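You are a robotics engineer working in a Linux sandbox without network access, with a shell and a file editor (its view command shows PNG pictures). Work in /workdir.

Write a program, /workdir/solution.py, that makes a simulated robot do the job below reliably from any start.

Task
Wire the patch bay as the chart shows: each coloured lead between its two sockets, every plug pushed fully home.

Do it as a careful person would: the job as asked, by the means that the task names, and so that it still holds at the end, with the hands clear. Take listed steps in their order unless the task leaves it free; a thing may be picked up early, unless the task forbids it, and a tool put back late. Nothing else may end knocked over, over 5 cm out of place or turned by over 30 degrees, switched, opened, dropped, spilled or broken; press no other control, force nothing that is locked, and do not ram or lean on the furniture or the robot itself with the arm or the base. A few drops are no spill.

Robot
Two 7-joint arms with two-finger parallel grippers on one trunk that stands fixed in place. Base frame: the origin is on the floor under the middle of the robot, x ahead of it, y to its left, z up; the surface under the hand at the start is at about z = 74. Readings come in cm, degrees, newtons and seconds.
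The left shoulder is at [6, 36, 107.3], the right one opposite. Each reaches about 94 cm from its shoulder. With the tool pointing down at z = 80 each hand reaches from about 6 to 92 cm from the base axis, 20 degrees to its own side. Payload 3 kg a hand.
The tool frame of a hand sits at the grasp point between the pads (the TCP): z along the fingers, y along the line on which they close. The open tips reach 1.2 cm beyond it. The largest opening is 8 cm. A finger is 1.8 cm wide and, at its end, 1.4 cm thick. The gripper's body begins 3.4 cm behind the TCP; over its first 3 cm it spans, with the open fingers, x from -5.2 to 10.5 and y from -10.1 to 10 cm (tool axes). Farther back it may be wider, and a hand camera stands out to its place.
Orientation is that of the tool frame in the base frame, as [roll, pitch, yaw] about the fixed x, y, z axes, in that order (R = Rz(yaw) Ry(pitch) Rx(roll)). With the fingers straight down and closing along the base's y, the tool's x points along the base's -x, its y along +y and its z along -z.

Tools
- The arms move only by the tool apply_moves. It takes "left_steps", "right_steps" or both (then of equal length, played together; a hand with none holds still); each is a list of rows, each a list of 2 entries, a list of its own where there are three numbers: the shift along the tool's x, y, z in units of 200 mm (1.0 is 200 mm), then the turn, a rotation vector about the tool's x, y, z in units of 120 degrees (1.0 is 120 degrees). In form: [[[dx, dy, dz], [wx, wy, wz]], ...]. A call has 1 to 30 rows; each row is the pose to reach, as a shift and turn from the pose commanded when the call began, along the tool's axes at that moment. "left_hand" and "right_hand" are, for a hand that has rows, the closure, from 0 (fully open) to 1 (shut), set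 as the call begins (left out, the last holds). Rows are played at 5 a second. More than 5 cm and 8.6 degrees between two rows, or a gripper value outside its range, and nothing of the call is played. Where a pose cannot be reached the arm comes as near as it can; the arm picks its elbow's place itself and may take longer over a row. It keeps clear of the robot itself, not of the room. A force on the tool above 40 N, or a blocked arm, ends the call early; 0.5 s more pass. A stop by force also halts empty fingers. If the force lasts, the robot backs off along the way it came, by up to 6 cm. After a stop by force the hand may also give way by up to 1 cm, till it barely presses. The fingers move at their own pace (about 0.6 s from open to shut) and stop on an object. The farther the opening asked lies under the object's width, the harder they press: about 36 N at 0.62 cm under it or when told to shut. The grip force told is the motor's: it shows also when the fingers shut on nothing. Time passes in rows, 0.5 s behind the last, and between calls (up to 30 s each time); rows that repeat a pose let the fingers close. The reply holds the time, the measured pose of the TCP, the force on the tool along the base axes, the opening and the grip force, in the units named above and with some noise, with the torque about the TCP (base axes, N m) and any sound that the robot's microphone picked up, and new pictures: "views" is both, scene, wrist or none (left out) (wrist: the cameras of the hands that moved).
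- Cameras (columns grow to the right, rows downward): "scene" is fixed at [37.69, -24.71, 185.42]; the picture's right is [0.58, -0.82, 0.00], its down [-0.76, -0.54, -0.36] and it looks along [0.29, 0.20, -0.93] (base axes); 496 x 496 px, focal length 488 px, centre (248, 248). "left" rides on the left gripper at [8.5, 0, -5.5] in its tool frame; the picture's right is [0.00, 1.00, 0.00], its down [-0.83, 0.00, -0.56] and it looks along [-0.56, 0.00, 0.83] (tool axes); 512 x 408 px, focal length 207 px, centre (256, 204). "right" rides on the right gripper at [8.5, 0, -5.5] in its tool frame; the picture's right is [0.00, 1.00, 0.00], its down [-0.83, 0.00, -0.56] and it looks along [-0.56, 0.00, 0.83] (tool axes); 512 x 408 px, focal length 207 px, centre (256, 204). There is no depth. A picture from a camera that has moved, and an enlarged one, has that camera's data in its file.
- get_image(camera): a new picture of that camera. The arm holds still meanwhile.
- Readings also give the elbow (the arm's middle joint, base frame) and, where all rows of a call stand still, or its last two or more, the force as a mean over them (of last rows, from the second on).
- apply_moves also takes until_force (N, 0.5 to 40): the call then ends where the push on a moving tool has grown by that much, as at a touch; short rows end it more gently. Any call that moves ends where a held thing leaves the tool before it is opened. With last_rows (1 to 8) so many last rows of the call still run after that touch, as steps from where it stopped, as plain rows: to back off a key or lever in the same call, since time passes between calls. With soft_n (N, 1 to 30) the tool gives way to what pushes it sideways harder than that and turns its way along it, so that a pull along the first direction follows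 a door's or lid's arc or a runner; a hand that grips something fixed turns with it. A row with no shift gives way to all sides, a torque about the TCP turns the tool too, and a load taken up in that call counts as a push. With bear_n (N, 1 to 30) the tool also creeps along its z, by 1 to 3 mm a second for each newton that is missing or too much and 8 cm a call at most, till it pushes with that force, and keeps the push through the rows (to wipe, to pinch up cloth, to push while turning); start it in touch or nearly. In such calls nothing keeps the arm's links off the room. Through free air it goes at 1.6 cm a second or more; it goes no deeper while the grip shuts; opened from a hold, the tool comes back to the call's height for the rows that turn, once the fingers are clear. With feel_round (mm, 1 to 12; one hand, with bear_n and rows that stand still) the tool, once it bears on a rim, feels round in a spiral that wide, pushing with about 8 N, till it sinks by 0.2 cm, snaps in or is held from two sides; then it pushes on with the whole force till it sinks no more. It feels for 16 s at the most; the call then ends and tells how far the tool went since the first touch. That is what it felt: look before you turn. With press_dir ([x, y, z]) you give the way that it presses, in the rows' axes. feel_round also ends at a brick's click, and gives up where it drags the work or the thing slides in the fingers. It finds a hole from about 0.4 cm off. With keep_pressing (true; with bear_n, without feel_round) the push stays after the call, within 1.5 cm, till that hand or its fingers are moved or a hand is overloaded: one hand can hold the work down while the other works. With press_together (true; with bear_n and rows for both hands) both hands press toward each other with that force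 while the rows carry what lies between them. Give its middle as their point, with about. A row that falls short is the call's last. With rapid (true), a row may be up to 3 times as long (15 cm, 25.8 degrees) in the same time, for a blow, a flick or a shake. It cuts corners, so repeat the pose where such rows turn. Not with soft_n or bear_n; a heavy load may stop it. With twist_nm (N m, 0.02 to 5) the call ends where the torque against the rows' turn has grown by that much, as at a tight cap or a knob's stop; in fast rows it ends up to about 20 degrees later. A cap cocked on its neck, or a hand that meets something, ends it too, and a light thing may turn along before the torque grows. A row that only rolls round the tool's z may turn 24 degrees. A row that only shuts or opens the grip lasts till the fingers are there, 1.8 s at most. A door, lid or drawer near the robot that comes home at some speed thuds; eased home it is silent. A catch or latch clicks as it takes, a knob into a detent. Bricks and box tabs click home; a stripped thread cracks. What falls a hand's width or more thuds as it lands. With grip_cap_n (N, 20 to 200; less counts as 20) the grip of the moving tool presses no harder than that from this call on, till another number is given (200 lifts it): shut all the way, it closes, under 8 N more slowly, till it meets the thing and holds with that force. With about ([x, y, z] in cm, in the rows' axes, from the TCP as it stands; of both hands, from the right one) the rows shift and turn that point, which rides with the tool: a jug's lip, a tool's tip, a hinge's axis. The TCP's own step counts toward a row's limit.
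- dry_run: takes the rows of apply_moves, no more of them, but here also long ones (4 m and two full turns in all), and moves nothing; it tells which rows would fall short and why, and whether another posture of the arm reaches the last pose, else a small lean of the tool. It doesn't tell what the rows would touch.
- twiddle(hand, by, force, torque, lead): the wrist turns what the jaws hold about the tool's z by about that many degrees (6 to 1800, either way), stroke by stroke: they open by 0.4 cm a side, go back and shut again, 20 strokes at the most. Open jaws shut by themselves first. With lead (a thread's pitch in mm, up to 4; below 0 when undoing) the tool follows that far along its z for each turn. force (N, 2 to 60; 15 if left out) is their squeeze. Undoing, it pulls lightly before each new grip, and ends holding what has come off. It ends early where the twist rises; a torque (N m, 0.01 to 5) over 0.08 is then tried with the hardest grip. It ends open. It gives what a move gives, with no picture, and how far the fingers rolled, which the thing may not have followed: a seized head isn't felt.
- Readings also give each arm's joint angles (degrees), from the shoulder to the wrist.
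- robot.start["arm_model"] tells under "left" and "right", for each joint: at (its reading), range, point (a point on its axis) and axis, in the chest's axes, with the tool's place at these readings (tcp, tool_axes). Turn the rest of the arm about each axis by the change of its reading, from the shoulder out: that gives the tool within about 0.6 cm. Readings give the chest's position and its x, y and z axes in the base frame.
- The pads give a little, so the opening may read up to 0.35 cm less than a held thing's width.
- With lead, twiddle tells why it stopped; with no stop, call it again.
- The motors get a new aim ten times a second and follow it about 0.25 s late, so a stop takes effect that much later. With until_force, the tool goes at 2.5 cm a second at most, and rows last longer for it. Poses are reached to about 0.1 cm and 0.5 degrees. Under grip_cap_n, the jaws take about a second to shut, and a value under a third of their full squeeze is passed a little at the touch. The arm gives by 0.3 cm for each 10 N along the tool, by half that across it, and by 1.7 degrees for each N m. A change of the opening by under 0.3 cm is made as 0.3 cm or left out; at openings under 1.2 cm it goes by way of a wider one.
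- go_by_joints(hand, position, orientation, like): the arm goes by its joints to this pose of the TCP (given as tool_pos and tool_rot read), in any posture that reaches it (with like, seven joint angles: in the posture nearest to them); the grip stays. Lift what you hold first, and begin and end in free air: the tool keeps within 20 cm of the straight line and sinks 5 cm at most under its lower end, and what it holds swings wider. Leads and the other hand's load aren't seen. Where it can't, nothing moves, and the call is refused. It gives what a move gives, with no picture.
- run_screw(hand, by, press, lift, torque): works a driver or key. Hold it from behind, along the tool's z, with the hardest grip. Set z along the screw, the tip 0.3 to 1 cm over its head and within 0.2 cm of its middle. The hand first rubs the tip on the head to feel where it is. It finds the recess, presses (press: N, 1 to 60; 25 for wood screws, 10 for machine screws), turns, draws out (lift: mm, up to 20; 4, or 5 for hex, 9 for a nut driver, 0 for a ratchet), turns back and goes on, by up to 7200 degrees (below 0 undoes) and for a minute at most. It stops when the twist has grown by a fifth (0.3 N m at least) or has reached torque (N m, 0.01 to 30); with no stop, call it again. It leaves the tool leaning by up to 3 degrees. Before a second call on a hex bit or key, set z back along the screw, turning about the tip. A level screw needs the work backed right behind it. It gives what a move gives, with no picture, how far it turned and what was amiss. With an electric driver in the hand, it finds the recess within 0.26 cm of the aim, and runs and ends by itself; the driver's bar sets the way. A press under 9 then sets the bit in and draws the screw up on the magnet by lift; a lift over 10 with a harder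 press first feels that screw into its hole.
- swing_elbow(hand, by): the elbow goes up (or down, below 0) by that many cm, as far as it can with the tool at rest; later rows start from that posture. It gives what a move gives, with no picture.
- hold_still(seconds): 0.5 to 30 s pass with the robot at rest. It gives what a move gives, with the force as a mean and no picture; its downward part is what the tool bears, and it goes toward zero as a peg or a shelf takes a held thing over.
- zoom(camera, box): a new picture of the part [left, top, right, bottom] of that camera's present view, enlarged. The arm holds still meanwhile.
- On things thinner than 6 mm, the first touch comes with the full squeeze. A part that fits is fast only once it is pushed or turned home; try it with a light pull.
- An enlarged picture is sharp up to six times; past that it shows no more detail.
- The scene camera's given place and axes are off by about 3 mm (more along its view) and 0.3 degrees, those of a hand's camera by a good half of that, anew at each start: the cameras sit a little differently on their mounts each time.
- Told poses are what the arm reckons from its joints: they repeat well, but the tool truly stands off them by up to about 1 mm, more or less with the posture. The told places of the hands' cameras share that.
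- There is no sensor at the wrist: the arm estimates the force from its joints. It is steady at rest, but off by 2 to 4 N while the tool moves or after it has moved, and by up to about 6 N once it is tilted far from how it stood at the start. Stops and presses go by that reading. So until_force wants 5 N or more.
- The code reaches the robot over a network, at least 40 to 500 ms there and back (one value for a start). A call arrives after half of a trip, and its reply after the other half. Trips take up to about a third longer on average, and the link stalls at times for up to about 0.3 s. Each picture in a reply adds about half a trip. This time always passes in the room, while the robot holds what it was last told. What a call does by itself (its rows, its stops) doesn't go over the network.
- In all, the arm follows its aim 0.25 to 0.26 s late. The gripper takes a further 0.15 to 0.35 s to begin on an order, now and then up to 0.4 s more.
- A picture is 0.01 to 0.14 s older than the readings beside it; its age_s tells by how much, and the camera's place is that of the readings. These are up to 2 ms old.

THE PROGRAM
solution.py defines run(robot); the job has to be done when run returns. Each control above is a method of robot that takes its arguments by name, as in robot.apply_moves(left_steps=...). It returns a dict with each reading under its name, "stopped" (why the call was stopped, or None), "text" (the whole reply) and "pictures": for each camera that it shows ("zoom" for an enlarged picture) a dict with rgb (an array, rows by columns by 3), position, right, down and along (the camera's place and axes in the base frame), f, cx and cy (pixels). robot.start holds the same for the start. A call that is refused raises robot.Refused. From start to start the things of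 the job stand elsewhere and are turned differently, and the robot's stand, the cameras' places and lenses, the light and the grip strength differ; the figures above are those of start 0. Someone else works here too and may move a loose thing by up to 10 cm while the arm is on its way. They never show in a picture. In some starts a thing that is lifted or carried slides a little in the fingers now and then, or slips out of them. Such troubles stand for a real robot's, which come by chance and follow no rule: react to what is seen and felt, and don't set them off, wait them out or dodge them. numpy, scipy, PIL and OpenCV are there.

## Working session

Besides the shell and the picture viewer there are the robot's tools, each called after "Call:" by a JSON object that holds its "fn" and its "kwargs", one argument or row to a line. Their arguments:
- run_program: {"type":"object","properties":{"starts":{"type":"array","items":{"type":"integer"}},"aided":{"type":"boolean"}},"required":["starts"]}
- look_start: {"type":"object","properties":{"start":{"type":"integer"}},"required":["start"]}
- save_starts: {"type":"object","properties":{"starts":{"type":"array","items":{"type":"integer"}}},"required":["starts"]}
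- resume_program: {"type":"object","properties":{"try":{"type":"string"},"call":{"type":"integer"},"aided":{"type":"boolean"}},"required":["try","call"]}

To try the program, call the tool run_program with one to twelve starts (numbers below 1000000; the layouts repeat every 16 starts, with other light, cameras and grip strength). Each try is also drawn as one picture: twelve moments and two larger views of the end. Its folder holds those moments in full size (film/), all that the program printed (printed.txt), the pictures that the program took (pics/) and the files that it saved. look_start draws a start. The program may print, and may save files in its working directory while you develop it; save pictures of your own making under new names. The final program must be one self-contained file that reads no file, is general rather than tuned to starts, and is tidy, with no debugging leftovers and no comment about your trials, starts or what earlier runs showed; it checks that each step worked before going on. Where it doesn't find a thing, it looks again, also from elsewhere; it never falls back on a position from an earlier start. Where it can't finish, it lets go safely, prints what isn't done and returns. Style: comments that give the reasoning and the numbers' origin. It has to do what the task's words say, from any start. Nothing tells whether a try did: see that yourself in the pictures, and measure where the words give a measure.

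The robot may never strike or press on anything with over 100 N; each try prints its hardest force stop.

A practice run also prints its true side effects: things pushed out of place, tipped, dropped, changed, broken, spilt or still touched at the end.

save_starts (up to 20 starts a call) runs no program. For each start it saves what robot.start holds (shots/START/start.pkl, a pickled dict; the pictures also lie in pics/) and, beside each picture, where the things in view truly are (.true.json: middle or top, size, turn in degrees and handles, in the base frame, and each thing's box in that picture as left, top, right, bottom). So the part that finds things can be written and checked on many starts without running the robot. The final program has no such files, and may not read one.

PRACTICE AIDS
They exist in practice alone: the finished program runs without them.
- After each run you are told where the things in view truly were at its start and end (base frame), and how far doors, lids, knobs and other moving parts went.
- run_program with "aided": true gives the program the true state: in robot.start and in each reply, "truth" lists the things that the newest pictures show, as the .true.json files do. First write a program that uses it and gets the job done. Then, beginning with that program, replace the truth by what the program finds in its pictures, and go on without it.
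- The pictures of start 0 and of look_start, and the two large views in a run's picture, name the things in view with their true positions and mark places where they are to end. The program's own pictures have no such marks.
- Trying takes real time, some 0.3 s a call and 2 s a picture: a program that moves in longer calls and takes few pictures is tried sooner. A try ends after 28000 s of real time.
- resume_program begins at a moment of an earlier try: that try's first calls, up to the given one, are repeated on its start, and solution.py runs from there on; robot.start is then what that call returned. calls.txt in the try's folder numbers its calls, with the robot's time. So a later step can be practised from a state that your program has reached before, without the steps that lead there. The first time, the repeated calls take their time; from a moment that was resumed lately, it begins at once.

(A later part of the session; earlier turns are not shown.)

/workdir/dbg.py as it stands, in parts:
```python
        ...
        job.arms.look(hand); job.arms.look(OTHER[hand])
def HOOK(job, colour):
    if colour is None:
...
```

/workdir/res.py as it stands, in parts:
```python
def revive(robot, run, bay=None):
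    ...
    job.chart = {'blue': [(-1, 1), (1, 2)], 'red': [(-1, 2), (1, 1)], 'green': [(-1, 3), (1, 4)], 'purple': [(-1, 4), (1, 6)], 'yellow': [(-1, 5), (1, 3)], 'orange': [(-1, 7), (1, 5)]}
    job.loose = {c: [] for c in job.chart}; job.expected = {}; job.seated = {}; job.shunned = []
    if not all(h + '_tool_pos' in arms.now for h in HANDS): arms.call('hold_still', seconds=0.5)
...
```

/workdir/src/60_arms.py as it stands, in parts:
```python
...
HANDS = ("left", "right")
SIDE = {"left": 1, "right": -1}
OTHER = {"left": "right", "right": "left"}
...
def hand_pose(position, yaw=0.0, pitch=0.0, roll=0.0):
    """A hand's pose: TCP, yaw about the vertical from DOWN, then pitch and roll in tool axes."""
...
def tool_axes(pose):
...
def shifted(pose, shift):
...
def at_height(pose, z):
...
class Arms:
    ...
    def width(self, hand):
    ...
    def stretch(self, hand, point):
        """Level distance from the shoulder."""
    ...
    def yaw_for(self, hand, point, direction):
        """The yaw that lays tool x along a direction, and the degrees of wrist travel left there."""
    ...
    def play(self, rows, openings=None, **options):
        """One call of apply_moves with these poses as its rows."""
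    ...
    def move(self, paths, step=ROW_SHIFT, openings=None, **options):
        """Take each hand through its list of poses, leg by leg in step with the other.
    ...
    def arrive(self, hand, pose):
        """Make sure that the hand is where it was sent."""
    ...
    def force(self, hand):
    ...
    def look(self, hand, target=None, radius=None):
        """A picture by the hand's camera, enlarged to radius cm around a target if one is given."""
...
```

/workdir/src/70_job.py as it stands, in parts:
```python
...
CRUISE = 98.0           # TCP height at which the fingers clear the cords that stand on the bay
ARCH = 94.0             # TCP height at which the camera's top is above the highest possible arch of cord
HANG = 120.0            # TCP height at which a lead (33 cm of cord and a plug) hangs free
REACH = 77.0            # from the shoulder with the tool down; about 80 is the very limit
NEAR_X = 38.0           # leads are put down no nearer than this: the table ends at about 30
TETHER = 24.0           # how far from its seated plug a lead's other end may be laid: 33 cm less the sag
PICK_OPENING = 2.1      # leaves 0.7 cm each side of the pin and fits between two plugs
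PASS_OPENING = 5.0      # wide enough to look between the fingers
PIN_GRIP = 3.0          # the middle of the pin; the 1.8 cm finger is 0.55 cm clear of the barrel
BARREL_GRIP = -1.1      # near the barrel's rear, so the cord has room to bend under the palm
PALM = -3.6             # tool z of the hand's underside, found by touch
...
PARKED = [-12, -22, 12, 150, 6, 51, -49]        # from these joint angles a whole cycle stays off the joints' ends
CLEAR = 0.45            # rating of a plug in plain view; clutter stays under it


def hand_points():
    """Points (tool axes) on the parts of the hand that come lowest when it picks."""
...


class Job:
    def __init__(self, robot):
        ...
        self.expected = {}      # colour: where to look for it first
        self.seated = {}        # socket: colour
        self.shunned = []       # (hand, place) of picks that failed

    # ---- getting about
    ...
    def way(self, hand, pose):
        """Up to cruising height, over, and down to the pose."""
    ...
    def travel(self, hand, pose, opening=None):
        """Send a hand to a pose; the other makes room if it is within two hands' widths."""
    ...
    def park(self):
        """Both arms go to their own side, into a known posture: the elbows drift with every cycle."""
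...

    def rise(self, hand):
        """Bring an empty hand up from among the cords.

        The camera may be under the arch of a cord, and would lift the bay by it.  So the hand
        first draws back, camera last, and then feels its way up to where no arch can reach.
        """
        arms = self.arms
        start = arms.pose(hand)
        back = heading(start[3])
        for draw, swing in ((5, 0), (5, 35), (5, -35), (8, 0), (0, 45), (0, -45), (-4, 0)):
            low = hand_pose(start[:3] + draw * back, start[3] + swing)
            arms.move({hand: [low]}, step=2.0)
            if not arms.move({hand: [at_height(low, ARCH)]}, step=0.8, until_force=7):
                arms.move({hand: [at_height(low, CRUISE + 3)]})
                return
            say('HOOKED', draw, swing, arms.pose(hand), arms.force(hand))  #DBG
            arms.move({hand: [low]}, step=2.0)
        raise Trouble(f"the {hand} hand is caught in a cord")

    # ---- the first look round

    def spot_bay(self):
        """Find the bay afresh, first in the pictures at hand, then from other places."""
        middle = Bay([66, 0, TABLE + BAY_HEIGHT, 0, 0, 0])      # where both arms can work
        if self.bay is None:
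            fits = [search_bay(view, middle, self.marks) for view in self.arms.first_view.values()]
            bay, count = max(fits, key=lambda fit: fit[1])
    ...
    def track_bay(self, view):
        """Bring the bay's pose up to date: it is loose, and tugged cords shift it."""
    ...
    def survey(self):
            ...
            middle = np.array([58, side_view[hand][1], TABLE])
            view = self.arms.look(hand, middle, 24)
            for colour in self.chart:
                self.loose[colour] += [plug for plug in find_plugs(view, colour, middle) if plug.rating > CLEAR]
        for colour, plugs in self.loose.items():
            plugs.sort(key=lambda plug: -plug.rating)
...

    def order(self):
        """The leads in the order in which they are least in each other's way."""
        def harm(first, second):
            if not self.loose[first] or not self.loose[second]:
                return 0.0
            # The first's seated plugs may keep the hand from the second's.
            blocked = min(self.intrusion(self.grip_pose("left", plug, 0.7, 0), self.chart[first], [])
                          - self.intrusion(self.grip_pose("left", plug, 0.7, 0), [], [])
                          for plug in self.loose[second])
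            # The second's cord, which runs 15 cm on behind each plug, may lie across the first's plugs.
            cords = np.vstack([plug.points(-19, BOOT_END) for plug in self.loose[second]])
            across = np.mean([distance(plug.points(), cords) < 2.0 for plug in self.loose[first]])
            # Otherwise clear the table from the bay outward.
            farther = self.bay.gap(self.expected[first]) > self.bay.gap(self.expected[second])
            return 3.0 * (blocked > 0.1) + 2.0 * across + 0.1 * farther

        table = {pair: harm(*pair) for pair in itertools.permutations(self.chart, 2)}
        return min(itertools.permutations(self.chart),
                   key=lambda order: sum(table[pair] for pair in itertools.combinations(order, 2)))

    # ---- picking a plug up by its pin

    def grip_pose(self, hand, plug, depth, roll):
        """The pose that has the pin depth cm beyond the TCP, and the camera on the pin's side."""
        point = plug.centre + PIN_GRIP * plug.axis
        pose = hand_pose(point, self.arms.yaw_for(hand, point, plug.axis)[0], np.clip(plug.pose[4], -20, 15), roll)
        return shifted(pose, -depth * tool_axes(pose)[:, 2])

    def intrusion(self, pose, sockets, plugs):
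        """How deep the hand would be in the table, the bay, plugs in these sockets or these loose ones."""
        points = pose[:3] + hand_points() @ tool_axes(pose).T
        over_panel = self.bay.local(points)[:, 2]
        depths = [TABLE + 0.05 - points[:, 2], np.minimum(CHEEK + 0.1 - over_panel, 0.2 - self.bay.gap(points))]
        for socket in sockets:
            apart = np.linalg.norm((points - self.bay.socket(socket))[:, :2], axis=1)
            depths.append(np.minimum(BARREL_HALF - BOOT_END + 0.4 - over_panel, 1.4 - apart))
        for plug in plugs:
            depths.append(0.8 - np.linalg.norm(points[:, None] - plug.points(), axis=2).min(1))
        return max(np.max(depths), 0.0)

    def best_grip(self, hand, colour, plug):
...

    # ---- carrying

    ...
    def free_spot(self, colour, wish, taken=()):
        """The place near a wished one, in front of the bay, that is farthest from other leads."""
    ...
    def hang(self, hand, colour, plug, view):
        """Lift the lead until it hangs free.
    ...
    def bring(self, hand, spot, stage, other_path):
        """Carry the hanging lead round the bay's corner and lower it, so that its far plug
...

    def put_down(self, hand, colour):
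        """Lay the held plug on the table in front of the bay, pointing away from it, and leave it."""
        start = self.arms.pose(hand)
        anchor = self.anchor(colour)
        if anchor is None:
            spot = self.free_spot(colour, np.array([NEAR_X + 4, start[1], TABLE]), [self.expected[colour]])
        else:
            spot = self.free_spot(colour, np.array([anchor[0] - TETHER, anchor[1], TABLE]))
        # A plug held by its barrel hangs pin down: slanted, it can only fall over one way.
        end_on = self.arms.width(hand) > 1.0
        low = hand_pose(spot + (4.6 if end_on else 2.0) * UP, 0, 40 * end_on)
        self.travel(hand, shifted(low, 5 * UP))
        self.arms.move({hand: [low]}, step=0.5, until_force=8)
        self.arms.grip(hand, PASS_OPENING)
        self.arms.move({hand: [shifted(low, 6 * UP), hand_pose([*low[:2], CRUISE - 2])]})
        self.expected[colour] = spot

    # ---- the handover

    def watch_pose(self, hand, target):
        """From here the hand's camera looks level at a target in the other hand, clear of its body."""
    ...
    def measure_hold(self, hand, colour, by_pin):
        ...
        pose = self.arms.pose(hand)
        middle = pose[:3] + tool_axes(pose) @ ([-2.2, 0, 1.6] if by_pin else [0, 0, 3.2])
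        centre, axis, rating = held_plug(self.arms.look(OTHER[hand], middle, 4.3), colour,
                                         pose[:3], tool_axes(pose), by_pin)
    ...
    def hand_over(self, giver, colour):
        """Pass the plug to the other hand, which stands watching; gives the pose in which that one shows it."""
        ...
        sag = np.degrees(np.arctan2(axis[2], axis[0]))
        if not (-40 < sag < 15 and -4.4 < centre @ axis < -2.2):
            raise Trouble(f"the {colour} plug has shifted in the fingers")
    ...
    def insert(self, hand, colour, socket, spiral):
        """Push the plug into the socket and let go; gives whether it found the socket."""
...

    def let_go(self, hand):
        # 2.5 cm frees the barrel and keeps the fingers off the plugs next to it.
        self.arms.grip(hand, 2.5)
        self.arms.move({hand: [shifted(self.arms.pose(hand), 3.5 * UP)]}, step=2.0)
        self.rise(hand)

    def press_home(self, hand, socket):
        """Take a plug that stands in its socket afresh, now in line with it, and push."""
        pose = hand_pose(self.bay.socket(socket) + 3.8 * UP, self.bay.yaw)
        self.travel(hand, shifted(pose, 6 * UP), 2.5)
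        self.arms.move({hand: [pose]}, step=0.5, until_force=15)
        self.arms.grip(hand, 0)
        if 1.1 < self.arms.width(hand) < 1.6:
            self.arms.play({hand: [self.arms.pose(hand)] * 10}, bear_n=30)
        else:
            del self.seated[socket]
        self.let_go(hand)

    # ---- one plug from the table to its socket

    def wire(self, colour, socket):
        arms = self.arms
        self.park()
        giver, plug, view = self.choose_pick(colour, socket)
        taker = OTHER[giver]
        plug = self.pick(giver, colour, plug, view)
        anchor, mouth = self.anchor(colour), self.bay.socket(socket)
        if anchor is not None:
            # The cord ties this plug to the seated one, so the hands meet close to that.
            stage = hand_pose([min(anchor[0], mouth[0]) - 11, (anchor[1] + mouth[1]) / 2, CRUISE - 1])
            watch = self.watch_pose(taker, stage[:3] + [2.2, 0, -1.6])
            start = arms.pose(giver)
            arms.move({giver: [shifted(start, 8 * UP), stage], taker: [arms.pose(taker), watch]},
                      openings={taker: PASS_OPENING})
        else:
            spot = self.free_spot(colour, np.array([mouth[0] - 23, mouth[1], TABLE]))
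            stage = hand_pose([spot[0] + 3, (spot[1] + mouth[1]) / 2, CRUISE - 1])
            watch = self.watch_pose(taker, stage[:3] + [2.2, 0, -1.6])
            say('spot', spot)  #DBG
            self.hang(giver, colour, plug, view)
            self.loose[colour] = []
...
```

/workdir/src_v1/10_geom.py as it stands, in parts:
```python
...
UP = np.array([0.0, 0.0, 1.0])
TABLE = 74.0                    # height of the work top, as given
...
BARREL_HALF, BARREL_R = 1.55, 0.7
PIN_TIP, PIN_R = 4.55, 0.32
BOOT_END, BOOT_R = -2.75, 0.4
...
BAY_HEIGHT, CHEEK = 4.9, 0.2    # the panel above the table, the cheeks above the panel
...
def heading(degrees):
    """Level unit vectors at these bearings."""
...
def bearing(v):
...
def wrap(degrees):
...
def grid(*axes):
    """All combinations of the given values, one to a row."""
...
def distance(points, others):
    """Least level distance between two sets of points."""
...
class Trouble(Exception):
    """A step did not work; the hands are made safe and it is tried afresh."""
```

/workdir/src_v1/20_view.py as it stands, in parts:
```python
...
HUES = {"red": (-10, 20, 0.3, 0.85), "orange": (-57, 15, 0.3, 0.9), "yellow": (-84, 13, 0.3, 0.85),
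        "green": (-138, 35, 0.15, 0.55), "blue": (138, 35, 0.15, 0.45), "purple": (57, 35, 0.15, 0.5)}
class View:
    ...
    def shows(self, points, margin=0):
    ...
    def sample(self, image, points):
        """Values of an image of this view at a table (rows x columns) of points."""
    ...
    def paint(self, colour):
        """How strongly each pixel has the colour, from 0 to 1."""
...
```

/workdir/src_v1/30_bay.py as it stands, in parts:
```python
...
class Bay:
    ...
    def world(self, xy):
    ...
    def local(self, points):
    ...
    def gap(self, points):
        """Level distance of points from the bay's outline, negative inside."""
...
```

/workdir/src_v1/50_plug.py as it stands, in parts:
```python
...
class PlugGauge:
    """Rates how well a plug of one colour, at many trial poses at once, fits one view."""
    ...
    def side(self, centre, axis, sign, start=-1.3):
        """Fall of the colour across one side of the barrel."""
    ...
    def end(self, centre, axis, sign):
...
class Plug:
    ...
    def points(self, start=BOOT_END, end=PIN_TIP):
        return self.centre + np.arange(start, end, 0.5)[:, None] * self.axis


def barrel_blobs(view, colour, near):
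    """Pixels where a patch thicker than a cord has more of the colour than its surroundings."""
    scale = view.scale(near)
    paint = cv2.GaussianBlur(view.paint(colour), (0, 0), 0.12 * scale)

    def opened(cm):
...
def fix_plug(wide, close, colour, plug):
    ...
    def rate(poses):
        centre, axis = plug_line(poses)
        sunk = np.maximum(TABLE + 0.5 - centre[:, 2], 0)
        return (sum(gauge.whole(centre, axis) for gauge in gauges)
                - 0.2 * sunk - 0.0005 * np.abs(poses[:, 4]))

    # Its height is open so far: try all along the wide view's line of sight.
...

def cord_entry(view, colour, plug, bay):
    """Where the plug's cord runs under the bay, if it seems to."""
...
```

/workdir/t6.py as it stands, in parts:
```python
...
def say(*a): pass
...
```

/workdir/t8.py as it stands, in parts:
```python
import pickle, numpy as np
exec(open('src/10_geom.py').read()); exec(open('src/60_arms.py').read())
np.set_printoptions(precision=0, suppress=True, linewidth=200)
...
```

```bash
cd /workdir && rm -rf src_v2 && cp -r src src_v2 && python - <<'EOF'
def sub(f, a, b):
    s = open(f).read(); assert s.count(a) == 1, (f, a, s.count(a)); open(f, 'w').write(s.replace(a, b))
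def between(f, a, b, new):
    s = open(f).read(); i = s.index(a); j = s.index(b, i) if b else len(s); open(f, 'w').write(s[:i] + new + s[j:])
P, A, J = 'src/50_plug.py', 'src/60_arms.py', 'src/70_job.py'
sub(P, '''        sunk = np.maximum(TABLE + 0.5 - centre[:, 2], 0)
        return (sum(gauge.whole(centre, axis) for gauge in gauges)
                - 0.2 * sunk - 0.0005 * np.abs(poses[:, 4]))
''', '''        lowest = centre[:, 2] + np.minimum(PIN_TIP * axis[:, 2] - PIN_R, -BARREL_HALF * np.abs(axis[:, 2]) - BARREL_R)
        return (sum(gauge.whole(centre, axis) for gauge in gauges)
                - 0.5 * np.maximum(TABLE - 0.1 - lowest, 0) - 0.0005 * np.abs(poses[:, 4]))
''')
sub(P, '''        return self.centre + np.arange(start, end, 0.5)[:, None] * self.axis
''', '''        return self.centre + np.arange(start, end, 0.5)[:, None] * self.axis

    def clearance(self, points):
        """How far points are from the plug's surface, negative inside."""
        along = np.clip((points - self.centre) @ self.axis, BOOT_END, PIN_TIP)
        radius = np.where(np.abs(along) < BARREL_HALF + 0.2, BARREL_R, BOOT_R)
        return np.linalg.norm(points - self.centre - along[:, None] * self.axis, axis=1) - radius
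''')
sub(P, '''def cord_entry(''', '''def seat_gap(sights, colour, socket):
    """How high a plug stands over its seat, and how clearly its barrel's ends show, from [(view, bay)].

    A crossing cord makes a false end in one view, but not at the same height in the others.
    """
    gaps = np.arange(-0.3, 3.0, 0.025)
    total = 0
    for view, bay in sights:
        down = np.tile(-bay.axes[:, 2], (len(gaps), 1))
        centre = bay.socket(socket) - (BARREL_HALF + gaps[:, None]) * down
        gauge = PlugGauge(view, colour, centre[0], 0.08)
        total += sum(np.maximum(gauge.end(centre, down, sign), 0) for sign in (1, -1))
    return gaps[total.argmax()], total.max()


def cord_entry(''')

between(J, "def hand_points():", "class Job:", '''def hand_points(opening):
    """Points (tool axes) on the parts of the hand that come lowest, and in the gap that the pads sweep."""
    profile = [(-opening / 2, 1.2), (-opening / 4, 1.2), (0, 1.2), (0.7, 1.2), (1.4, 1.2), (1.5, 0.0),
               (2.6, -1.5), (2.6, PALM)]
    fingers = [[x, sign * (opening / 2 + out), z] for x in (-0.9, 0, 0.9) for sign in (-1, 1) for out, z in profile]
    body = grid([-3.2, -1.6, 0, 1.6, 3.2], np.linspace(-10, 10, 17), [PALM])
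    middle = grid([-5.2, 6.5, 8.5, 10.5], [-2, 0, 2], [PALM])       # the rear box and the camera
    return np.vstack([fingers, body, middle])


class Blocked(Trouble):
    """No plug of the lead can be picked where it lies."""


''')
sub(J, '''        self.shunned = []       # (hand, place) of picks that failed
''', '''        self.shunned = []       # places of picks that failed
''')
between(J, "    def rise(self, hand):", "    # ---- the first look round", '''    def rise(self, hand):
        """Bring a hand up from among the cords on the bay.

        The camera may be under an arch of cord, and would lift the bay by it.  So the hand
        draws back, camera last, and feels its way up; if it is held, it tries other ways out.
        7 N is above the noise of the force and below the 9 N that begin to pull a plug.
        """
        arms = self.arms
        start = arms.pose(hand)
        start = hand_pose([*start[:2], max(start[2], self.bay.origin[2] + 6.1)], start[3])
        # After a push the arm's aim lies below the hand, so the first lift can fall short.
        for _ in range(2):
            if arms.pose(hand)[2] > start[2] - 0.5 or arms.move({hand: [start]}, step=0.8, until_force=7):
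                break
        for draw, swing in ((5, 0), (5, 35), (0, 45), (5, -35), (0, -45), (8, 0), (-4, 0), (0, 0)):
            low = start + np.r_[draw * heading(start[3]), swing, 0, 0]
            arms.move({hand: [low]}, step=2.0)
            if not arms.move({hand: [at_height(low, ARCH)]}, step=0.8, until_force=7):
                arms.move({hand: [at_height(low, CRUISE + 3)]})
                return
            say('HOOKED', draw, swing, arms.pose(hand), arms.force(hand))  #DBG
            SNAP2(self, hand)  #DBG
            arms.move({hand: [low]}, step=2.0)
        raise Trouble(f"the {hand} hand is caught in a cord")

''')
between(J, "    def order(self):", "    # ---- carrying", '''    def order(self):
        """The leads in the order in which they are least in each other's way."""
        def harm(first, second):
            if not self.loose[first] or not self.loose[second]:
                return 0.0
            # The first's seated plugs may keep the hand from the second's; the second's from the first's.
            seated = min(self.best_grip("left", plug, self.chart[first], [])[0]
                         - self.best_grip("left", plug, [], [])[0] for plug in self.loose[second])
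            crowded = min(self.best_grip("left", plug, [], self.loose[second])[0] for plug in self.loose[first])
            # The second's cord, which runs 15 cm on behind each plug, may lie across the first's plugs.
            cords = np.vstack([plug.points(-19, BOOT_END) for plug in self.loose[second]])
            across = np.mean([distance(plug.points(), cords) < 2.0 for plug in self.loose[first]])
            # Otherwise clear the table from the bay outward.
            farther = self.bay.gap(self.expected[first]) > self.bay.gap(self.expected[second])
            return 3.0 * (seated > 1) + 3.0 * (crowded > TIGHT) + 2.0 * across + 0.1 * farther

        table = {pair: harm(*pair) for pair in itertools.permutations(self.chart, 2)}
        return list(min(itertools.permutations(self.chart),
                        key=lambda order: sum(table[pair] for pair in itertools.combinations(order, 2))))

    # ---- picking a plug up by its pin

    def grip_pose(self, hand, plug, depth, roll=0):
        """The pose that has the pin depth cm beyond the TCP, and the camera on the pin's side."""
        point = plug.centre + PIN_GRIP * plug.axis
        # The hand stays upright unless the barrel would get between the pads.
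        pitch = np.clip(plug.pose[4] - np.clip(plug.pose[4], -15, 8), -20, 20)
        pose = hand_pose(point, self.arms.yaw_for(hand, point, plug.axis)[0], pitch, roll)
        return shifted(pose, -depth * tool_axes(pose)[:, 2])

    def intrusion(self, points, sockets, plugs):
        """How deep points are in the table, the bay, plugs in these sockets or these loose ones."""
        over_panel = self.bay.local(points)[:, 2]
        depths = [TABLE + 0.05 - points[:, 2], np.minimum(CHEEK + 0.1 - over_panel, 0.2 - self.bay.gap(points))]
        for socket in sockets:
            apart = np.linalg.norm((points - self.bay.socket(socket))[:, :2], axis=1)
            depths.append(np.minimum(BARREL_HALF - BOOT_END + 0.4 - over_panel, 1.4 - apart))
        depths += [0.4 - plug.clearance(points) for plug in plugs]
        return max(np.max(depths), 0.0)

    def best_grip(self, hand, plug, sockets, others):
        """Cost, pose and opening of the best hold: a higher, leaning or narrower one may clear what is near."""
        others = [other for other in others if 1.0 < np.linalg.norm(other.centre - plug.centre) < 12]
        options = []
        for roll, opening in itertools.product((0, -4, 4, -8, 8, -13, 13), (PICK_OPENING, 1.3)):
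            points = hand_points(opening) @ tool_axes(self.grip_pose(hand, plug, 0, roll)).T
            # The pads' ends are 1.2 cm beyond the TCP, so 0.95 is the last depth that holds.
            for depth in (0.62, 0.73, 0.84, 0.95):
                pose = self.grip_pose(hand, plug, depth, roll)
                cost = 8 * self.intrusion(pose[:3] + points, sockets, others) + 2 * (depth - 0.62) + 0.04 * abs(roll)
                options.append((cost + 0.5 * (opening < PICK_OPENING), pose, opening))
            if options[0][0] == 0:
                break
        return min(options, key=lambda option: option[0])

    def plan_grip(self, hand, plug):
        return self.best_grip(hand, plug, self.seated, sum(self.loose.values(), []))

    def giver_cost(self, hand, point, socket):
        """What speaks against this hand picking at that point and the other one plugging in."""
        picking = self.arms.stretch(hand, point)
        plugging = self.arms.stretch(OTHER[hand], self.bay.socket(socket))
        # Not to reach the socket only means handing the lead over by way of the table.
        return HOPELESS * (picking > REACH) + 10 * (plugging > REACH) + 0.1 * max(picking, plugging)

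    def pick_cost(self, hand, plug, socket, view):
        point = plug.centre + PIN_GRIP * plug.axis
        sweep = point + grid(np.linspace(-0.9, 0.9, 5), np.linspace(-2.4, 2.4, 17)) @ [plug.axis, np.cross(UP, plug.axis)]
        cords = max((view.sample(view.paint(c), sweep[None]) > 0.8).mean() for c in HUES)
        failed = sum(np.linalg.norm(place - plug.centre) < 1.5 for place in self.shunned)
        grip = self.plan_grip(hand, plug)[0]
        hopeless = grip > TIGHT or failed >= 2 or self.arms.yaw_for(hand, point, plug.axis)[1] < 5
        return (self.giver_cost(hand, point, socket) + grip + min(40 * cords, 3) + 4 * failed
                + HOPELESS * hopeless + 100 * max(0.55 - plug.rating, 0))

    def note_plugs(self, view, middle):
        """Bring the list of loose plugs up to date in the part of the table that a view shows."""
        for colour, known in self.loose.items():
            found = []
            if any(socket not in self.seated for socket in self.chart[colour]):
                # A dropped plug may also lie on a cord, lean on something or lie on the panel.
                for height in (BARREL_R, 2.5, BAY_HEIGHT + BARREL_R):
                    found += [plug for plug in find_plugs(view, colour, middle, TABLE + height)
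                              if plug.rating > CLEAR and self.could_lie_there(plug)]
                    if found or colour != self.wanted:
                        break
            self.loose[colour] = found + [plug for plug in known if not view.shows(plug.points()).all()
                                          and all(np.linalg.norm(plug.centre - p.centre) > 2 for p in found)]

    def could_lie_there(self, plug):
        """Seated plugs, too, look like lying ones from somewhere; but then they would lie in the bay."""
        inside = self.bay.gap(plug.centre) < 0.3
        on_top = plug.centre[2] > self.bay.origin[2]
        return inside == on_top and all(distance(plug.points(-1, 1), self.bay.socket(socket)[None]) > 1.2
                                        for socket in self.seated)

    def look_for(self, hand, point):
        """Look at the table round a point, from the side away from the bay; gives the view."""
        aside = np.sign(point[1] - self.bay.origin[1]) if self.bay.gap(point) < 12 else SIDE[hand]
        if self.arms.stretch(hand, point + [0, 10 * aside, 0]) > REACH:
            aside = SIDE[hand]
        self.travel(hand, hand_pose([point[0] - 1, point[1] + 10 * aside, CRUISE - 2]), PICK_OPENING)
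        view = self.arms.look(hand, point + [2, 0, 0], 16)
        self.note_plugs(view, point)
        say('found', hand, [(p.pose.round(1).tolist(), round(float(p.rating), 2)) for p in self.loose[self.wanted]])  #DBG
        return view

    def choose_pick(self, colour, socket):
        """Look for the lead where it is expected, then all over; gives hand, plug and a view of it."""
        self.wanted = colour
        x, y, _ = self.bay.origin
        places = [np.array([px, y + dy, TABLE]) for px, dy in
                  ((45, 0), (62, 28), (62, -30), (43, 24), (43, -24), (x, 4), (x, -4), (72, 38), (72, -42))]
        anchor = self.anchor(colour)
        if anchor is not None:
            places = [place for place in places if np.linalg.norm(place - anchor) < 42]
        if colour in self.expected:
            places.sort(key=lambda place: np.linalg.norm(place - self.expected[colour]))
            places.insert(0, self.expected[colour])
        for place in places:
            hand = min(HANDS, key=lambda h: self.giver_cost(h, place, socket))
            view = self.look_for(hand, place)
            plugs = [plug for plug in self.loose[colour] if view.shows(plug.points()).all()]
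            options = [(self.pick_cost(h, plug, socket, view) + (h != hand), h, plug) for h in HANDS for plug in plugs]
            say('costs', [(round(float(c), 1), h) for c, h, _ in options])  #DBG
            if options:
                cost, hand, plug = min(options, key=lambda option: option[0])
                self.expected[colour] = plug.centre
                if cost < HOPELESS:
                    return hand, plug, view
            if sum(plug.rating > 0.55 for plug in self.loose[colour]) >= 1 + (anchor is None):
                break
        raise Blocked(f"no {colour} plug was found that the fingers can get at")

    def pick(self, hand, colour, plug, wide):
        """Close the fingers on the pin; gives the plug's pose as found from close by."""
        arms = self.arms
        self.shunned.append(plug.centre)
        above = self.grip_pose(hand, plug, 11.0)
        self.travel(hand, shifted(above, -1.2 * plug.axis), PICK_OPENING)
        self.loose[colour].remove(plug)
        plug = fix_plug(wide, arms.look(hand, plug.centre + 0.9 * plug.axis, 5.5), colour, plug)
        say('fixed', plug.pose, plug.rating)  #DBG
        if plug.rating < CLEAR - 0.1:
            raise Trouble(f"the {colour} plug is not where it was")
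        # Within the measuring error of lying flat, the table's height is the better figure.
        if (plug.centre + PIN_GRIP * plug.axis)[2] < TABLE + BARREL_R + 0.2 and plug.pose[4] > -15:
            plug = Plug(np.r_[plug.pose[:2], TABLE + BARREL_R, plug.pose[3], 0], plug.rating)
        cost, pose, opening = self.plan_grip(hand, plug)
        pose[3] = above[3] + wrap(pose[3] - above[3])
        # From 5 cm up the hand could meet the bay, had that been moved.
        over = shifted(pose, 5.2 * UP)
        arms.move({hand: [shifted(pose, 7.0 * UP), over]}, step=2.0, openings={hand: opening})
        arms.arrive(hand, over)
        touched = arms.move({hand: [shifted(pose, 1.2 * UP), shifted(pose, 0.9 * UP), shifted(pose, 0.6 * UP),
                                    shifted(pose, 0.3 * UP), pose]}, step=0.5, until_force=10)
        say('grip', pose, round(cost, 2), opening, 'touched', touched, arms.pose(hand)[2])  #DBG
        if arms.pose(hand)[2] > pose[2] + 0.35:
            raise Trouble(f"something is in the way of the {colour} plug")
        arms.grip(hand, 0)
        say('width', arms.width(hand))  #DBG
        if not 0.4 < arms.width(hand) < 0.8:
            arms.grip(hand, PICK_OPENING)
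            raise Trouble(f"the fingers missed the {colour} plug's pin")
        self.shunned.pop()
        return plug

''')
sub(J, "CLEAR = 0.45 ", "TIGHT = 4.0             # cost of a hold that intrudes by 0.5 cm, more than the margins allow\nHOPELESS = 100.0        # cost of a pick that isn't worth trying\nCLEAR = 0.45 ")
sub(J, "        self.seated = {}        # socket: colour\n", "        self.wanted = None      # the colour that is being looked for\n        self.seated = {}        # socket: colour\n")
sub(J, '''            view = self.arms.look(hand, middle, 24)
            for colour in self.chart:
                self.loose[colour] += [plug for plug in find_plugs(view, colour, middle) if plug.rating > CLEAR]
''', '''            self.note_plugs(self.arms.look(hand, middle, 24), middle)
''')
between(J, "    def put_down(", "    # ---- the handover", '''    def put_down(self, hand, colour):
        """Lay the held plug on the table in front of the bay, pointing away from it, and leave it."""
        start = self.arms.pose(hand)
        anchor = self.anchor(colour)
        if anchor is None:
            wish = np.array([max(self.bay.origin[0] - 25, NEAR_X + 3), start[1], TABLE])
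            spot = self.free_spot(colour, wish, [self.expected[colour]])
        else:
            spot = self.free_spot(colour, np.array([anchor[0] - TETHER, anchor[1], TABLE]))
        # A plug held by its barrel hangs pin down: slanted, it can only fall over one way.
        end_on = self.arms.width(hand) > 1.0
        low = hand_pose(spot + ([5.0, 0, 4.6] if end_on else [0, 0, 2.0]), 0, 40 * end_on)
        self.travel(hand, shifted(low, 6 * UP))
        self.arms.move({hand: [low]}, step=0.5, until_force=8)
        self.arms.grip(hand, PASS_OPENING)
        self.arms.move({hand: [shifted(low, 6 * UP), hand_pose([*low[:2], CRUISE + 3])]})
        self.expected[colour] = spot

''')
sub(J, "[-2.2, 0, 1.6] if by_pin else [0, 0, 3.2])\n        centre, axis, rating = held_plug(self.arms.look(OTHER[hand], middle, 4.3), colour,",
       "[-2.0, 0, 2.6] if by_pin else [0, 0, 3.2])\n        centre, axis, rating = held_plug(self.arms.look(OTHER[hand], middle, 4.5), colour,")
sub(J, "if not (-40 < sag < 15 and -4.4 < centre @ axis < -2.2):", "if not (-96 < sag < 15 and -4.8 < centre @ axis < -2.2):")

between(J, "    def let_go(self, hand):", None, '''    def let_go(self, hand):
        # 2.5 cm frees the barrel and keeps the fingers off the plugs next to it.
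        self.arms.grip(hand, 2.5)
        self.rise(hand)

    def take_seated(self, hand, socket):
        """Close the fingers on the barrel of a plug that stands in its socket; gives whether it is there."""
        arms = self.arms
        self.travel(hand, hand_pose(self.bay.socket(socket) + 15 * UP, self.bay.yaw), 2.5)
        self.track_bay(arms.look(hand))
        pose = hand_pose(self.bay.socket(socket) + (BARREL_HALF - BARREL_GRIP + 0.2) * UP, self.bay.yaw)
        arms.move({hand: [shifted(pose, 10 * UP), shifted(pose, 4 * UP)]}, step=1.6)
        arms.move({hand: [pose]}, step=0.5, until_force=15)
        arms.grip(hand, 0)
        say('RECOVER seated grip', arms.pose(hand) - pose, arms.width(hand))  #DBG
        return arms.width(hand) > 1.1

    def press_home(self, hand, socket):
        """Take a plug that stands in its socket afresh, now in line with it, and push."""
        if self.take_seated(hand, socket):
            reply = self.arms.play({hand: [self.arms.pose(hand)] * 10}, bear_n=30)
            say('RECOVER pressed', 'snap' in reply['text'], self.arms.pose(hand))  #DBG
        else:
            del self.seated[socket]
        self.let_go(hand)

    def nearer_hand(self, socket):
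        return min(HANDS, key=lambda hand: self.arms.stretch(hand, self.bay.socket(socket)))

    def seat(self, hand, colour, socket, upright):
        """Plug in what the hand shows to the other one from the upright pose."""
        if self.insert(hand, colour, socket, 5):
            return
        # It may have turned in the fingers on the way, so it is measured once more.
        self.show(hand, upright)
        if not self.insert(hand, colour, socket, 9):
            raise Trouble(f"the {colour} plug didn't find its socket")

    def show(self, hand, upright):
        other = OTHER[hand]
        watch = self.watch_pose(other, upright[:3] - 3.2 * UP)
        self.arms.move({hand: [upright], other: [shifted(watch, [0, 8 * SIDE[other], 3]), watch]},
                       step=3.5, openings={other: PASS_OPENING})

    # ---- one plug from the table to its socket

    def wire(self, colour, socket):
        arms = self.arms
        giver, plug, view = self.choose_pick(colour, socket)
        taker = OTHER[giver]
        plug = self.pick(giver, colour, plug, view)
        anchor, mouth = self.anchor(colour), self.bay.socket(socket)
        if anchor is not None:
            # The cord ties this plug to the seated one, so the hands meet close to that.
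            stage = hand_pose([min(anchor[0], mouth[0]) - 11, (anchor[1] + mouth[1]) / 2, CRUISE - 1])
            watch = self.watch_pose(taker, stage[:3] + [2.2, 0, -1.6])
            start = arms.pose(giver)
            arms.move({giver: [shifted(start, 8 * UP), stage], taker: [arms.pose(taker), watch]},
                      openings={taker: PASS_OPENING})
        else:
            spot = self.free_spot(colour, np.array([mouth[0] - 23, mouth[1], TABLE]))
            stage = hand_pose([spot[0] + 3, (spot[1] + mouth[1]) / 2, CRUISE - 1])
            watch = self.watch_pose(taker, stage[:3] + [2.2, 0, -1.6])
            say('spot', spot)  #DBG
            self.hang(giver, colour, plug, view)
            self.check_pin(giver, colour)
            self.bring(giver, spot, stage, [shifted(watch, [0, 14 * SIDE[taker], 0]), watch])
            self.expected[colour] = spot + [4, 0, 0]
        self.loose[colour] = []
        self.check_pin(giver, colour)
        if arms.stretch(taker, mouth) > REACH:
            self.put_down(giver, colour)
        else:
            self.seat(taker, colour, socket, self.hand_over(giver, colour))

    def check_pin(self, hand, colour):
        if self.arms.width(hand) < 0.3:
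            raise Trouble(f"the {colour} plug has slipped out of the fingers")

    def replug(self, colour):
        """A lead's loose end can't be got at: pull its seated plug, which drags that end out,
        and lay it in front of the bay on the way back to the socket."""
        arms = self.arms
        socket = next(socket for socket in self.chart[colour] if socket in self.seated)
        hand = self.nearer_hand(socket)
        there = self.take_seated(hand, socket)
        del self.seated[socket]
        if not there:
            self.let_go(hand)
            return
        arms.move({hand: [shifted(arms.pose(hand), 4.5 * UP)]}, step=0.5)
        self.rise(hand)
        arms.move({hand: [at_height(arms.pose(hand), HANG)]}, step=2.5)
        spot = self.free_spot(colour, np.array([self.bay.socket(socket)[0] - 22, self.bay.socket(socket)[1], TABLE]))
        # The cord leaves this hold on the camera's side, and hangs some 4 cm out.
        upright = hand_pose([spot[0] + 4, spot[1], CRUISE + 2])
        arms.move({hand: [at_height(upright, HANG)]}, step=3.5)
        self.show(hand, upright)
        self.loose[colour], self.expected[colour] = [], spot
        self.seat(hand, colour, socket, upright)

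    def make_safe(self, colour):
        """After a failed step: bring both hands up and apart, and lay down what is held."""
        arms = self.arms
        holding = [hand for hand in HANDS if arms.now[hand + "_grasp_force"] > 5 and arms.width(hand) > 0.2]
        for hand in sorted(HANDS, key=lambda hand: hand in holding[:1]):
            try:
                if hand in holding[1:]:
                    arms.grip(hand, PASS_OPENING)
                pose = arms.pose(hand)
                if pose[4] < -25:
                    # Leaning toward the other hand: back out the way it came.
                    back = shifted(pose, -5 * tool_axes(pose)[:, 2] * (hand not in holding[:1]))
                    aside = 0 if hand in holding[:1] else 16 * SIDE[hand]
                    arms.move({hand: [back, hand_pose(back[:3] + [0, aside, 0])]})
                elif pose[2] < ARCH and self.bay.gap(pose[:3]) < 0:
                    self.rise(hand)
                elif pose[2] < CRUISE:
                    arms.move({hand: [at_height(pose, CRUISE)]}, step=2.5)
                if hand in holding[:1]:
                    self.put_down(hand, colour)
            except Trouble as trouble:
                say('UNSAFE', trouble)  #DBG
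                arms.grip(hand, PASS_OPENING)

    # ---- the whole job

    def open_sockets(self, colour):
        """The front socket comes first: from there the cord hangs clear of the back row."""
        return [socket for socket in sorted(self.chart[colour]) if socket not in self.seated]

    def wire_all(self, queue):
        """Work through the leads; one that is blocked waits until the others are out of its way."""
        for _ in range(3 * 2 * len(queue) + 4):
            queue = [colour for colour in queue if self.open_sockets(colour)]
            if not queue:
                return
            colour = queue[0]
            say('=====', colour, self.open_sockets(colour)[0])  #DBG
            try:
                self.park()
                try:
                    self.wire(colour, self.open_sockets(colour)[0])
                except Blocked as trouble:
                    say('TROUBLE', trouble)  #DBG
                    if self.anchor(colour) is not None:
                        self.park()
                        self.replug(colour)
                    else:
                        queue = queue[1:] + [colour]
            except Trouble as trouble:
                say('TROUBLE', trouble)  #DBG
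                self.make_safe(colour)

    def inspect(self):
        """Look along the panel from four places; gives the sockets whose plugs aren't seen fully home."""
        self.park()
        sights = []
        for places in ((24, 8), (8, 24)):
            poses = {}
            for hand, aside in zip(HANDS, places):
                eye = self.bay.world([-23 + 0.2 * aside, aside * SIDE[hand]]) + 16 * UP
                poses[hand] = hand_pose(eye, bearing(self.bay.origin - eye), -35)
            self.arms.move({hand: [pose] for hand, pose in poses.items()}, openings={hand: 8 for hand in HANDS})
            for hand in HANDS:
                view = self.arms.look(hand, self.bay.origin + 2 * UP, 13)
                if self.track_bay(view):
                    sights.append((view, self.bay))
        gaps = {socket: seat_gap(sights, colour, socket) for socket, colour in self.seated.items()}
        say('CHECK', len(sights), {s: (round(float(g), 2), round(float(r), 1)) for s, (g, r) in gaps.items()})  #DBG
        return []

    def run(self):
        self.survey()
        order = self.order()
        say('order', order)  #DBG
        self.wire_all(order)
        self.inspect()
        HOOK(self, None)  #DBG
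        self.park()


def run(robot):
    Job(robot).run()
''')
s = open('dbg.py').read()
s = s[:s.index('def HOOK')] + '''def SNAP2(job, hand):
    job.arms.look(hand)
def HOOK(job, colour):
    pickle.dump((job.bay.pose, job.marks, job.seated), open('final.pkl', 'wb'))
    say('END', len(job.seated))
'''
open('dbg.py', 'w').write(s)
sub('res.py', "job.shunned = []", "job.shunned = []; job.wanted = None")
EOF
./mk.sh; cat t6.py | head -30
```

```text
1501 solution.py
import pickle, glob, numpy as np
from PIL import Image
exec(''.join(open(f).read() for f in sorted(glob.glob('src/[123456]*.py'))))
np.set_printoptions(precision=1,suppress=True,linewidth=170)
def say(*a): pass
def cview(run,n):
    s=pickle.load(open(f'runs/{run}/c{n:03d}.pkl','rb')); f=glob.glob(f'runs/{run}/c{n:03d}_*.jpg')[0]
    s['pic']['rgb']=np.array(Image.open(f)); v=View(s['pic'])
    if s['camera']!='scene': v=v.corrected(s['err'][s['camera']])
    v.rgb=s['pic']['rgb']; v.pose=s['pose']
    return v
if __name__=='__main__':
  for run,bx in (('015_start16',Bay([63.1,-3.15,78.9,-3.2,0,0])),('015_start21',Bay([67.5,-8.1,78.9,3.5,0,0]))):
    vs=[cview(run,8),cview(run,9)]
    import json
    j=json.load(open(f'runs/{run}/pics/000_scene.json')); j['rgb']=np.array(Image.open(f'runs/{run}/pics/000_scene.png').convert('RGB')); sc=View(j)
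    for v in vs:
      for colour in ('red','green','orange'):
        pts=[]
        for w in (sc,v):
            d=chart_discs(w,DISC_R*w.scale(chart_place(bx)))
            d=[q for q in d if w.paint(colour)[int(q[1]),int(q[0])]>.6]
            d=sorted(d,key=lambda q:unit(w.ray(q))[2]); pts.append(d)
        if len(pts[0])==len(pts[1])==2:
          for a,b in zip(*pts):
            ra,rb=unit(sc.ray(a)),unit(v.ray(b)); t=np.linalg.lstsq(np.array([ra,-rb]).T,v.eye-sc.eye,rcond=None)[0]
            print(run,colour,bx.local(sc.eye+t[0]*ra))
```

```bash
cd /workdir && ls && wc -l src/*.py dbg.py && cat mk.sh lg.sh tr.sh && cat src/10_geom.py src/20_view.py
```

```text
__pycache__
base.py
c1.py
c2.py
dbg.py
e1.py
e10.py
e11.py
e2.py
e20.py
e21.py
e22.py
e23.py
e24.py
e3.py
e4.py
e5.py
e6.py
e7.py
e8.py
e9.py
h1.py
lg.sh
m1.py
m2.py
mk.sh
mont.py
pics
res.py
runs
shots
solution.py
src
src_v1
src_v2
start0
summ.py
t1.py
t2.py
t3.py
t4.py
t5.py
t6.py
t7.py
t8.py
t9.py
tr.sh
v
x.py
   72 src/10_geom.py
   65 src/20_view.py
  162 src/30_bay.py
   63 src/40_chart.py
  256 src/50_plug.py
  143 src/60_arms.py
  714 src/70_job.py
   26 dbg.py
 1501 total
#!/bin/bash
# mk.sh [extra.py]: development build
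cat src/*.py dbg.py $1 > solution.py; python -m py_compile solution.py && wc -l solution.py
#!/bin/bash
# lg.sh run : the unusual lines of a log
python - "$@" <<'PY'
import re, sys
for run in sys.argv[1:]:
    print('#####', run); last = None; shown = None; n = 0
    for l in open('runs/%s/log.txt' % run):
        l = l.rstrip(); odd = False
        if '=====' in l:
            odd = last is not None and l.split('=====')[1] == last.split('=====')[1]; last = l; n += 1
        elif re.search('TROUBLE|HOOKED|UNSAFE|GAVE|soft|False (stop|None)|touched True|RECOVER|CHECK', l): odd = True
        elif ' took ' in l: odd = not 1.2 < float(l.split('took')[1].split()[0]) < 1.37
        elif ' feel ' in l: odd = not 2.9 < float(l.split('depth')[1].split()[0]) < 3.35
        elif ' held ' in l:
            v = [float(x) for x in re.findall(r'-?[\d.]+(?:e-?\d+)?', l.split('held')[1])]
            odd = v[3] < 0.35 or (abs(v[2] - 90) > 6 or abs(v[0]) > 0.5 or abs(v[1] - 1.2) > 0.4 if v[2] > 44 and v[1] > 0 else abs(v[2]) > 15 or abs(v[1] + 3) > 0.45)
        if odd:
            if shown != last and l != last: print(last)
            shown = last; print(l[:190])
    print('cycles', n)
PY
#!/bin/bash
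# tr.sh run from to
sed -n "$2,$3p" runs/$1/trace.txt | sed -E 's/(left|right) joints allow a turn about the tool.s z of: [^]]*\]( \/)? ?//g; s/, /,/g' | grep -v -E '\] (zoom|get_i) $' | cut -c1-${4:-260}
"""Wire a patch bay as its chart shows, with two arms.

A plug lies flat but has to go in upright, and the hand is too bulky to work
sideways over the panel.  So one hand (the giver) lifts each plug by its pin and
passes it to the other (the taker), which holds the barrel end-on and pushes it
home.  Units are cm, degrees and newtons, in the base frame unless said otherwise.
"""
import copy
import itertools

import cv2
import numpy as np
from scipy.optimize import least_squares
from scipy.spatial.transform import Rotation

UP = np.array([0.0, 0.0, 1.0])
TABLE = 74.0                    # height of the work top, as given

# The plug, measured in close pictures.  Places along it count from the middle
# of the coloured barrel, positive toward the pin.
BARREL_HALF, BARREL_R = 1.55, 0.7
PIN_TIP, PIN_R = 4.55, 0.32
BOOT_END, BOOT_R = -2.75, 0.4

# The bay, measured likewise.  Its frame lies on the panel, midway between the
# sockets, with x toward the back row and y toward socket 1.
COLUMNS, PITCH, ROW_X = 7, 4.08, 4.0
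BAY_HALF = np.array([8.1, 16.0])
BAY_HEIGHT, CHEEK = 4.9, 0.2    # the panel above the table, the cheeks above the panel
FRONT, BACK = -1, 1


def unit(v):
    v = np.asarray(v, float)
    return v / np.linalg.norm(v, axis=-1, keepdims=True)


def turn(axis, degrees):
    return Rotation.from_euler(axis, degrees, degrees=True).as_matrix()


def heading(degrees):
    """Level unit vectors at these bearings."""
    a = np.radians(degrees)
    return np.stack([np.cos(a), np.sin(a), np.zeros_like(a)], -1)


def bearing(v):
    return np.degrees(np.arctan2(v[1], v[0]))


def wrap(degrees):
    return (degrees + 180.0) % 360.0 - 180.0


def ramp(x, low, high):
    return np.clip((x - low) / (high - low), 0.0, 1.0)


def grid(*axes):
    """All combinations of the given values, one to a row."""
    return np.stack(np.meshgrid(*axes, indexing="ij"), -1).reshape(-1, len(axes))


def distance(points, others):
    """Least level distance between two sets of points."""
    return np.linalg.norm((points[:, None] - others)[..., :2], axis=2).min()


class Trouble(Exception):
    """A step did not work; the hands are made safe and it is tried afresh."""


# ---------------------------------------------------------------- pictures

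# Colours are told by the tint (log R/G, log B/G), which shadows hardly change.
# For each lead: the tint's direction and its tolerance (degrees), and the strengths
# between which it begins and ends to count.  Wood is a weak orange.
HUES = {"red": (-10, 20, 0.3, 0.85), "orange": (-57, 15, 0.3, 0.9), "yellow": (-84, 13, 0.3, 0.85),
        "green": (-138, 35, 0.15, 0.55), "blue": (138, 35, 0.15, 0.45), "purple": (57, 35, 0.15, 0.5)}


class View:
    """One picture with its camera."""

    def __init__(self, picture):
        self.eye = np.array(picture["position"], float)
        self.axes = np.array([picture[k] for k in ("right", "down", "along")], float)
        self.f = float(picture["f"])
        self.centre = np.array([picture["cx"], picture["cy"]]) - 0.5
        self.grey = picture["rgb"].astype(np.float32).mean(2)
        # The 8 keeps the grain of dark parts from counting as colour.
        log = np.log(cv2.GaussianBlur(picture["rgb"].astype(np.float32), (0, 0), 0.8) + 8)
        self.light = log.mean(2)
        self.tint = (log[..., [0, 2]] - log[..., [1]]).astype(np.float32)
        self.strength = np.linalg.norm(self.tint, axis=2)
        self.hue = np.degrees(np.arctan2(self.tint[..., 1], self.tint[..., 0]))

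    def corrected(self, error):
        """The same picture from a camera that sits off by a shift and a turn in its own axes."""
        view = copy.copy(self)
        view.eye = self.eye + error[:3] @ self.axes
        view.axes = Rotation.from_rotvec(np.radians(error[3:])).as_matrix() @ self.axes
        return view

    def pixel(self, points):
        d = (points - self.eye) @ self.axes.T
        return self.centre + self.f * d[..., :2] / np.maximum(d[..., 2:], 0.1)

    def ray(self, pixels):
        flat = (np.asarray(pixels, float) - self.centre) / self.f
        return flat @ self.axes[:2] + self.axes[2]

    def at_height(self, pixels, z):
        ray = self.ray(pixels)
        return self.eye + ray * (z - self.eye[2]) / ray[..., 2:]

    def scale(self, point):
        """Pixels to the cm at that point."""
        return self.f / max((point - self.eye) @ self.axes[2], 1.0)

    def shows(self, points, margin=0):
        uv = self.pixel(points)
        size = np.array(self.grey.shape[::-1])
        return ((uv >= margin) & (uv <= size - 1 - margin)).all(-1)

    def sample(self, image, points):
        """Values of an image of this view at a table (rows x columns) of points."""
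        uv = self.pixel(points).astype(np.float32)
        return cv2.remap(image, uv, None, cv2.INTER_LINEAR, borderMode=cv2.BORDER_REPLICATE)

    def paint(self, colour):
        """How strongly each pixel has the colour, from 0 to 1."""
        hue, tolerance, weak, full = HUES[colour]
        match = 1 - ramp(np.abs(wrap(self.hue - hue)), 0.75 * tolerance, 1.4 * tolerance)
        return (match * ramp(self.strength, weak, full)).astype(np.float32)
```

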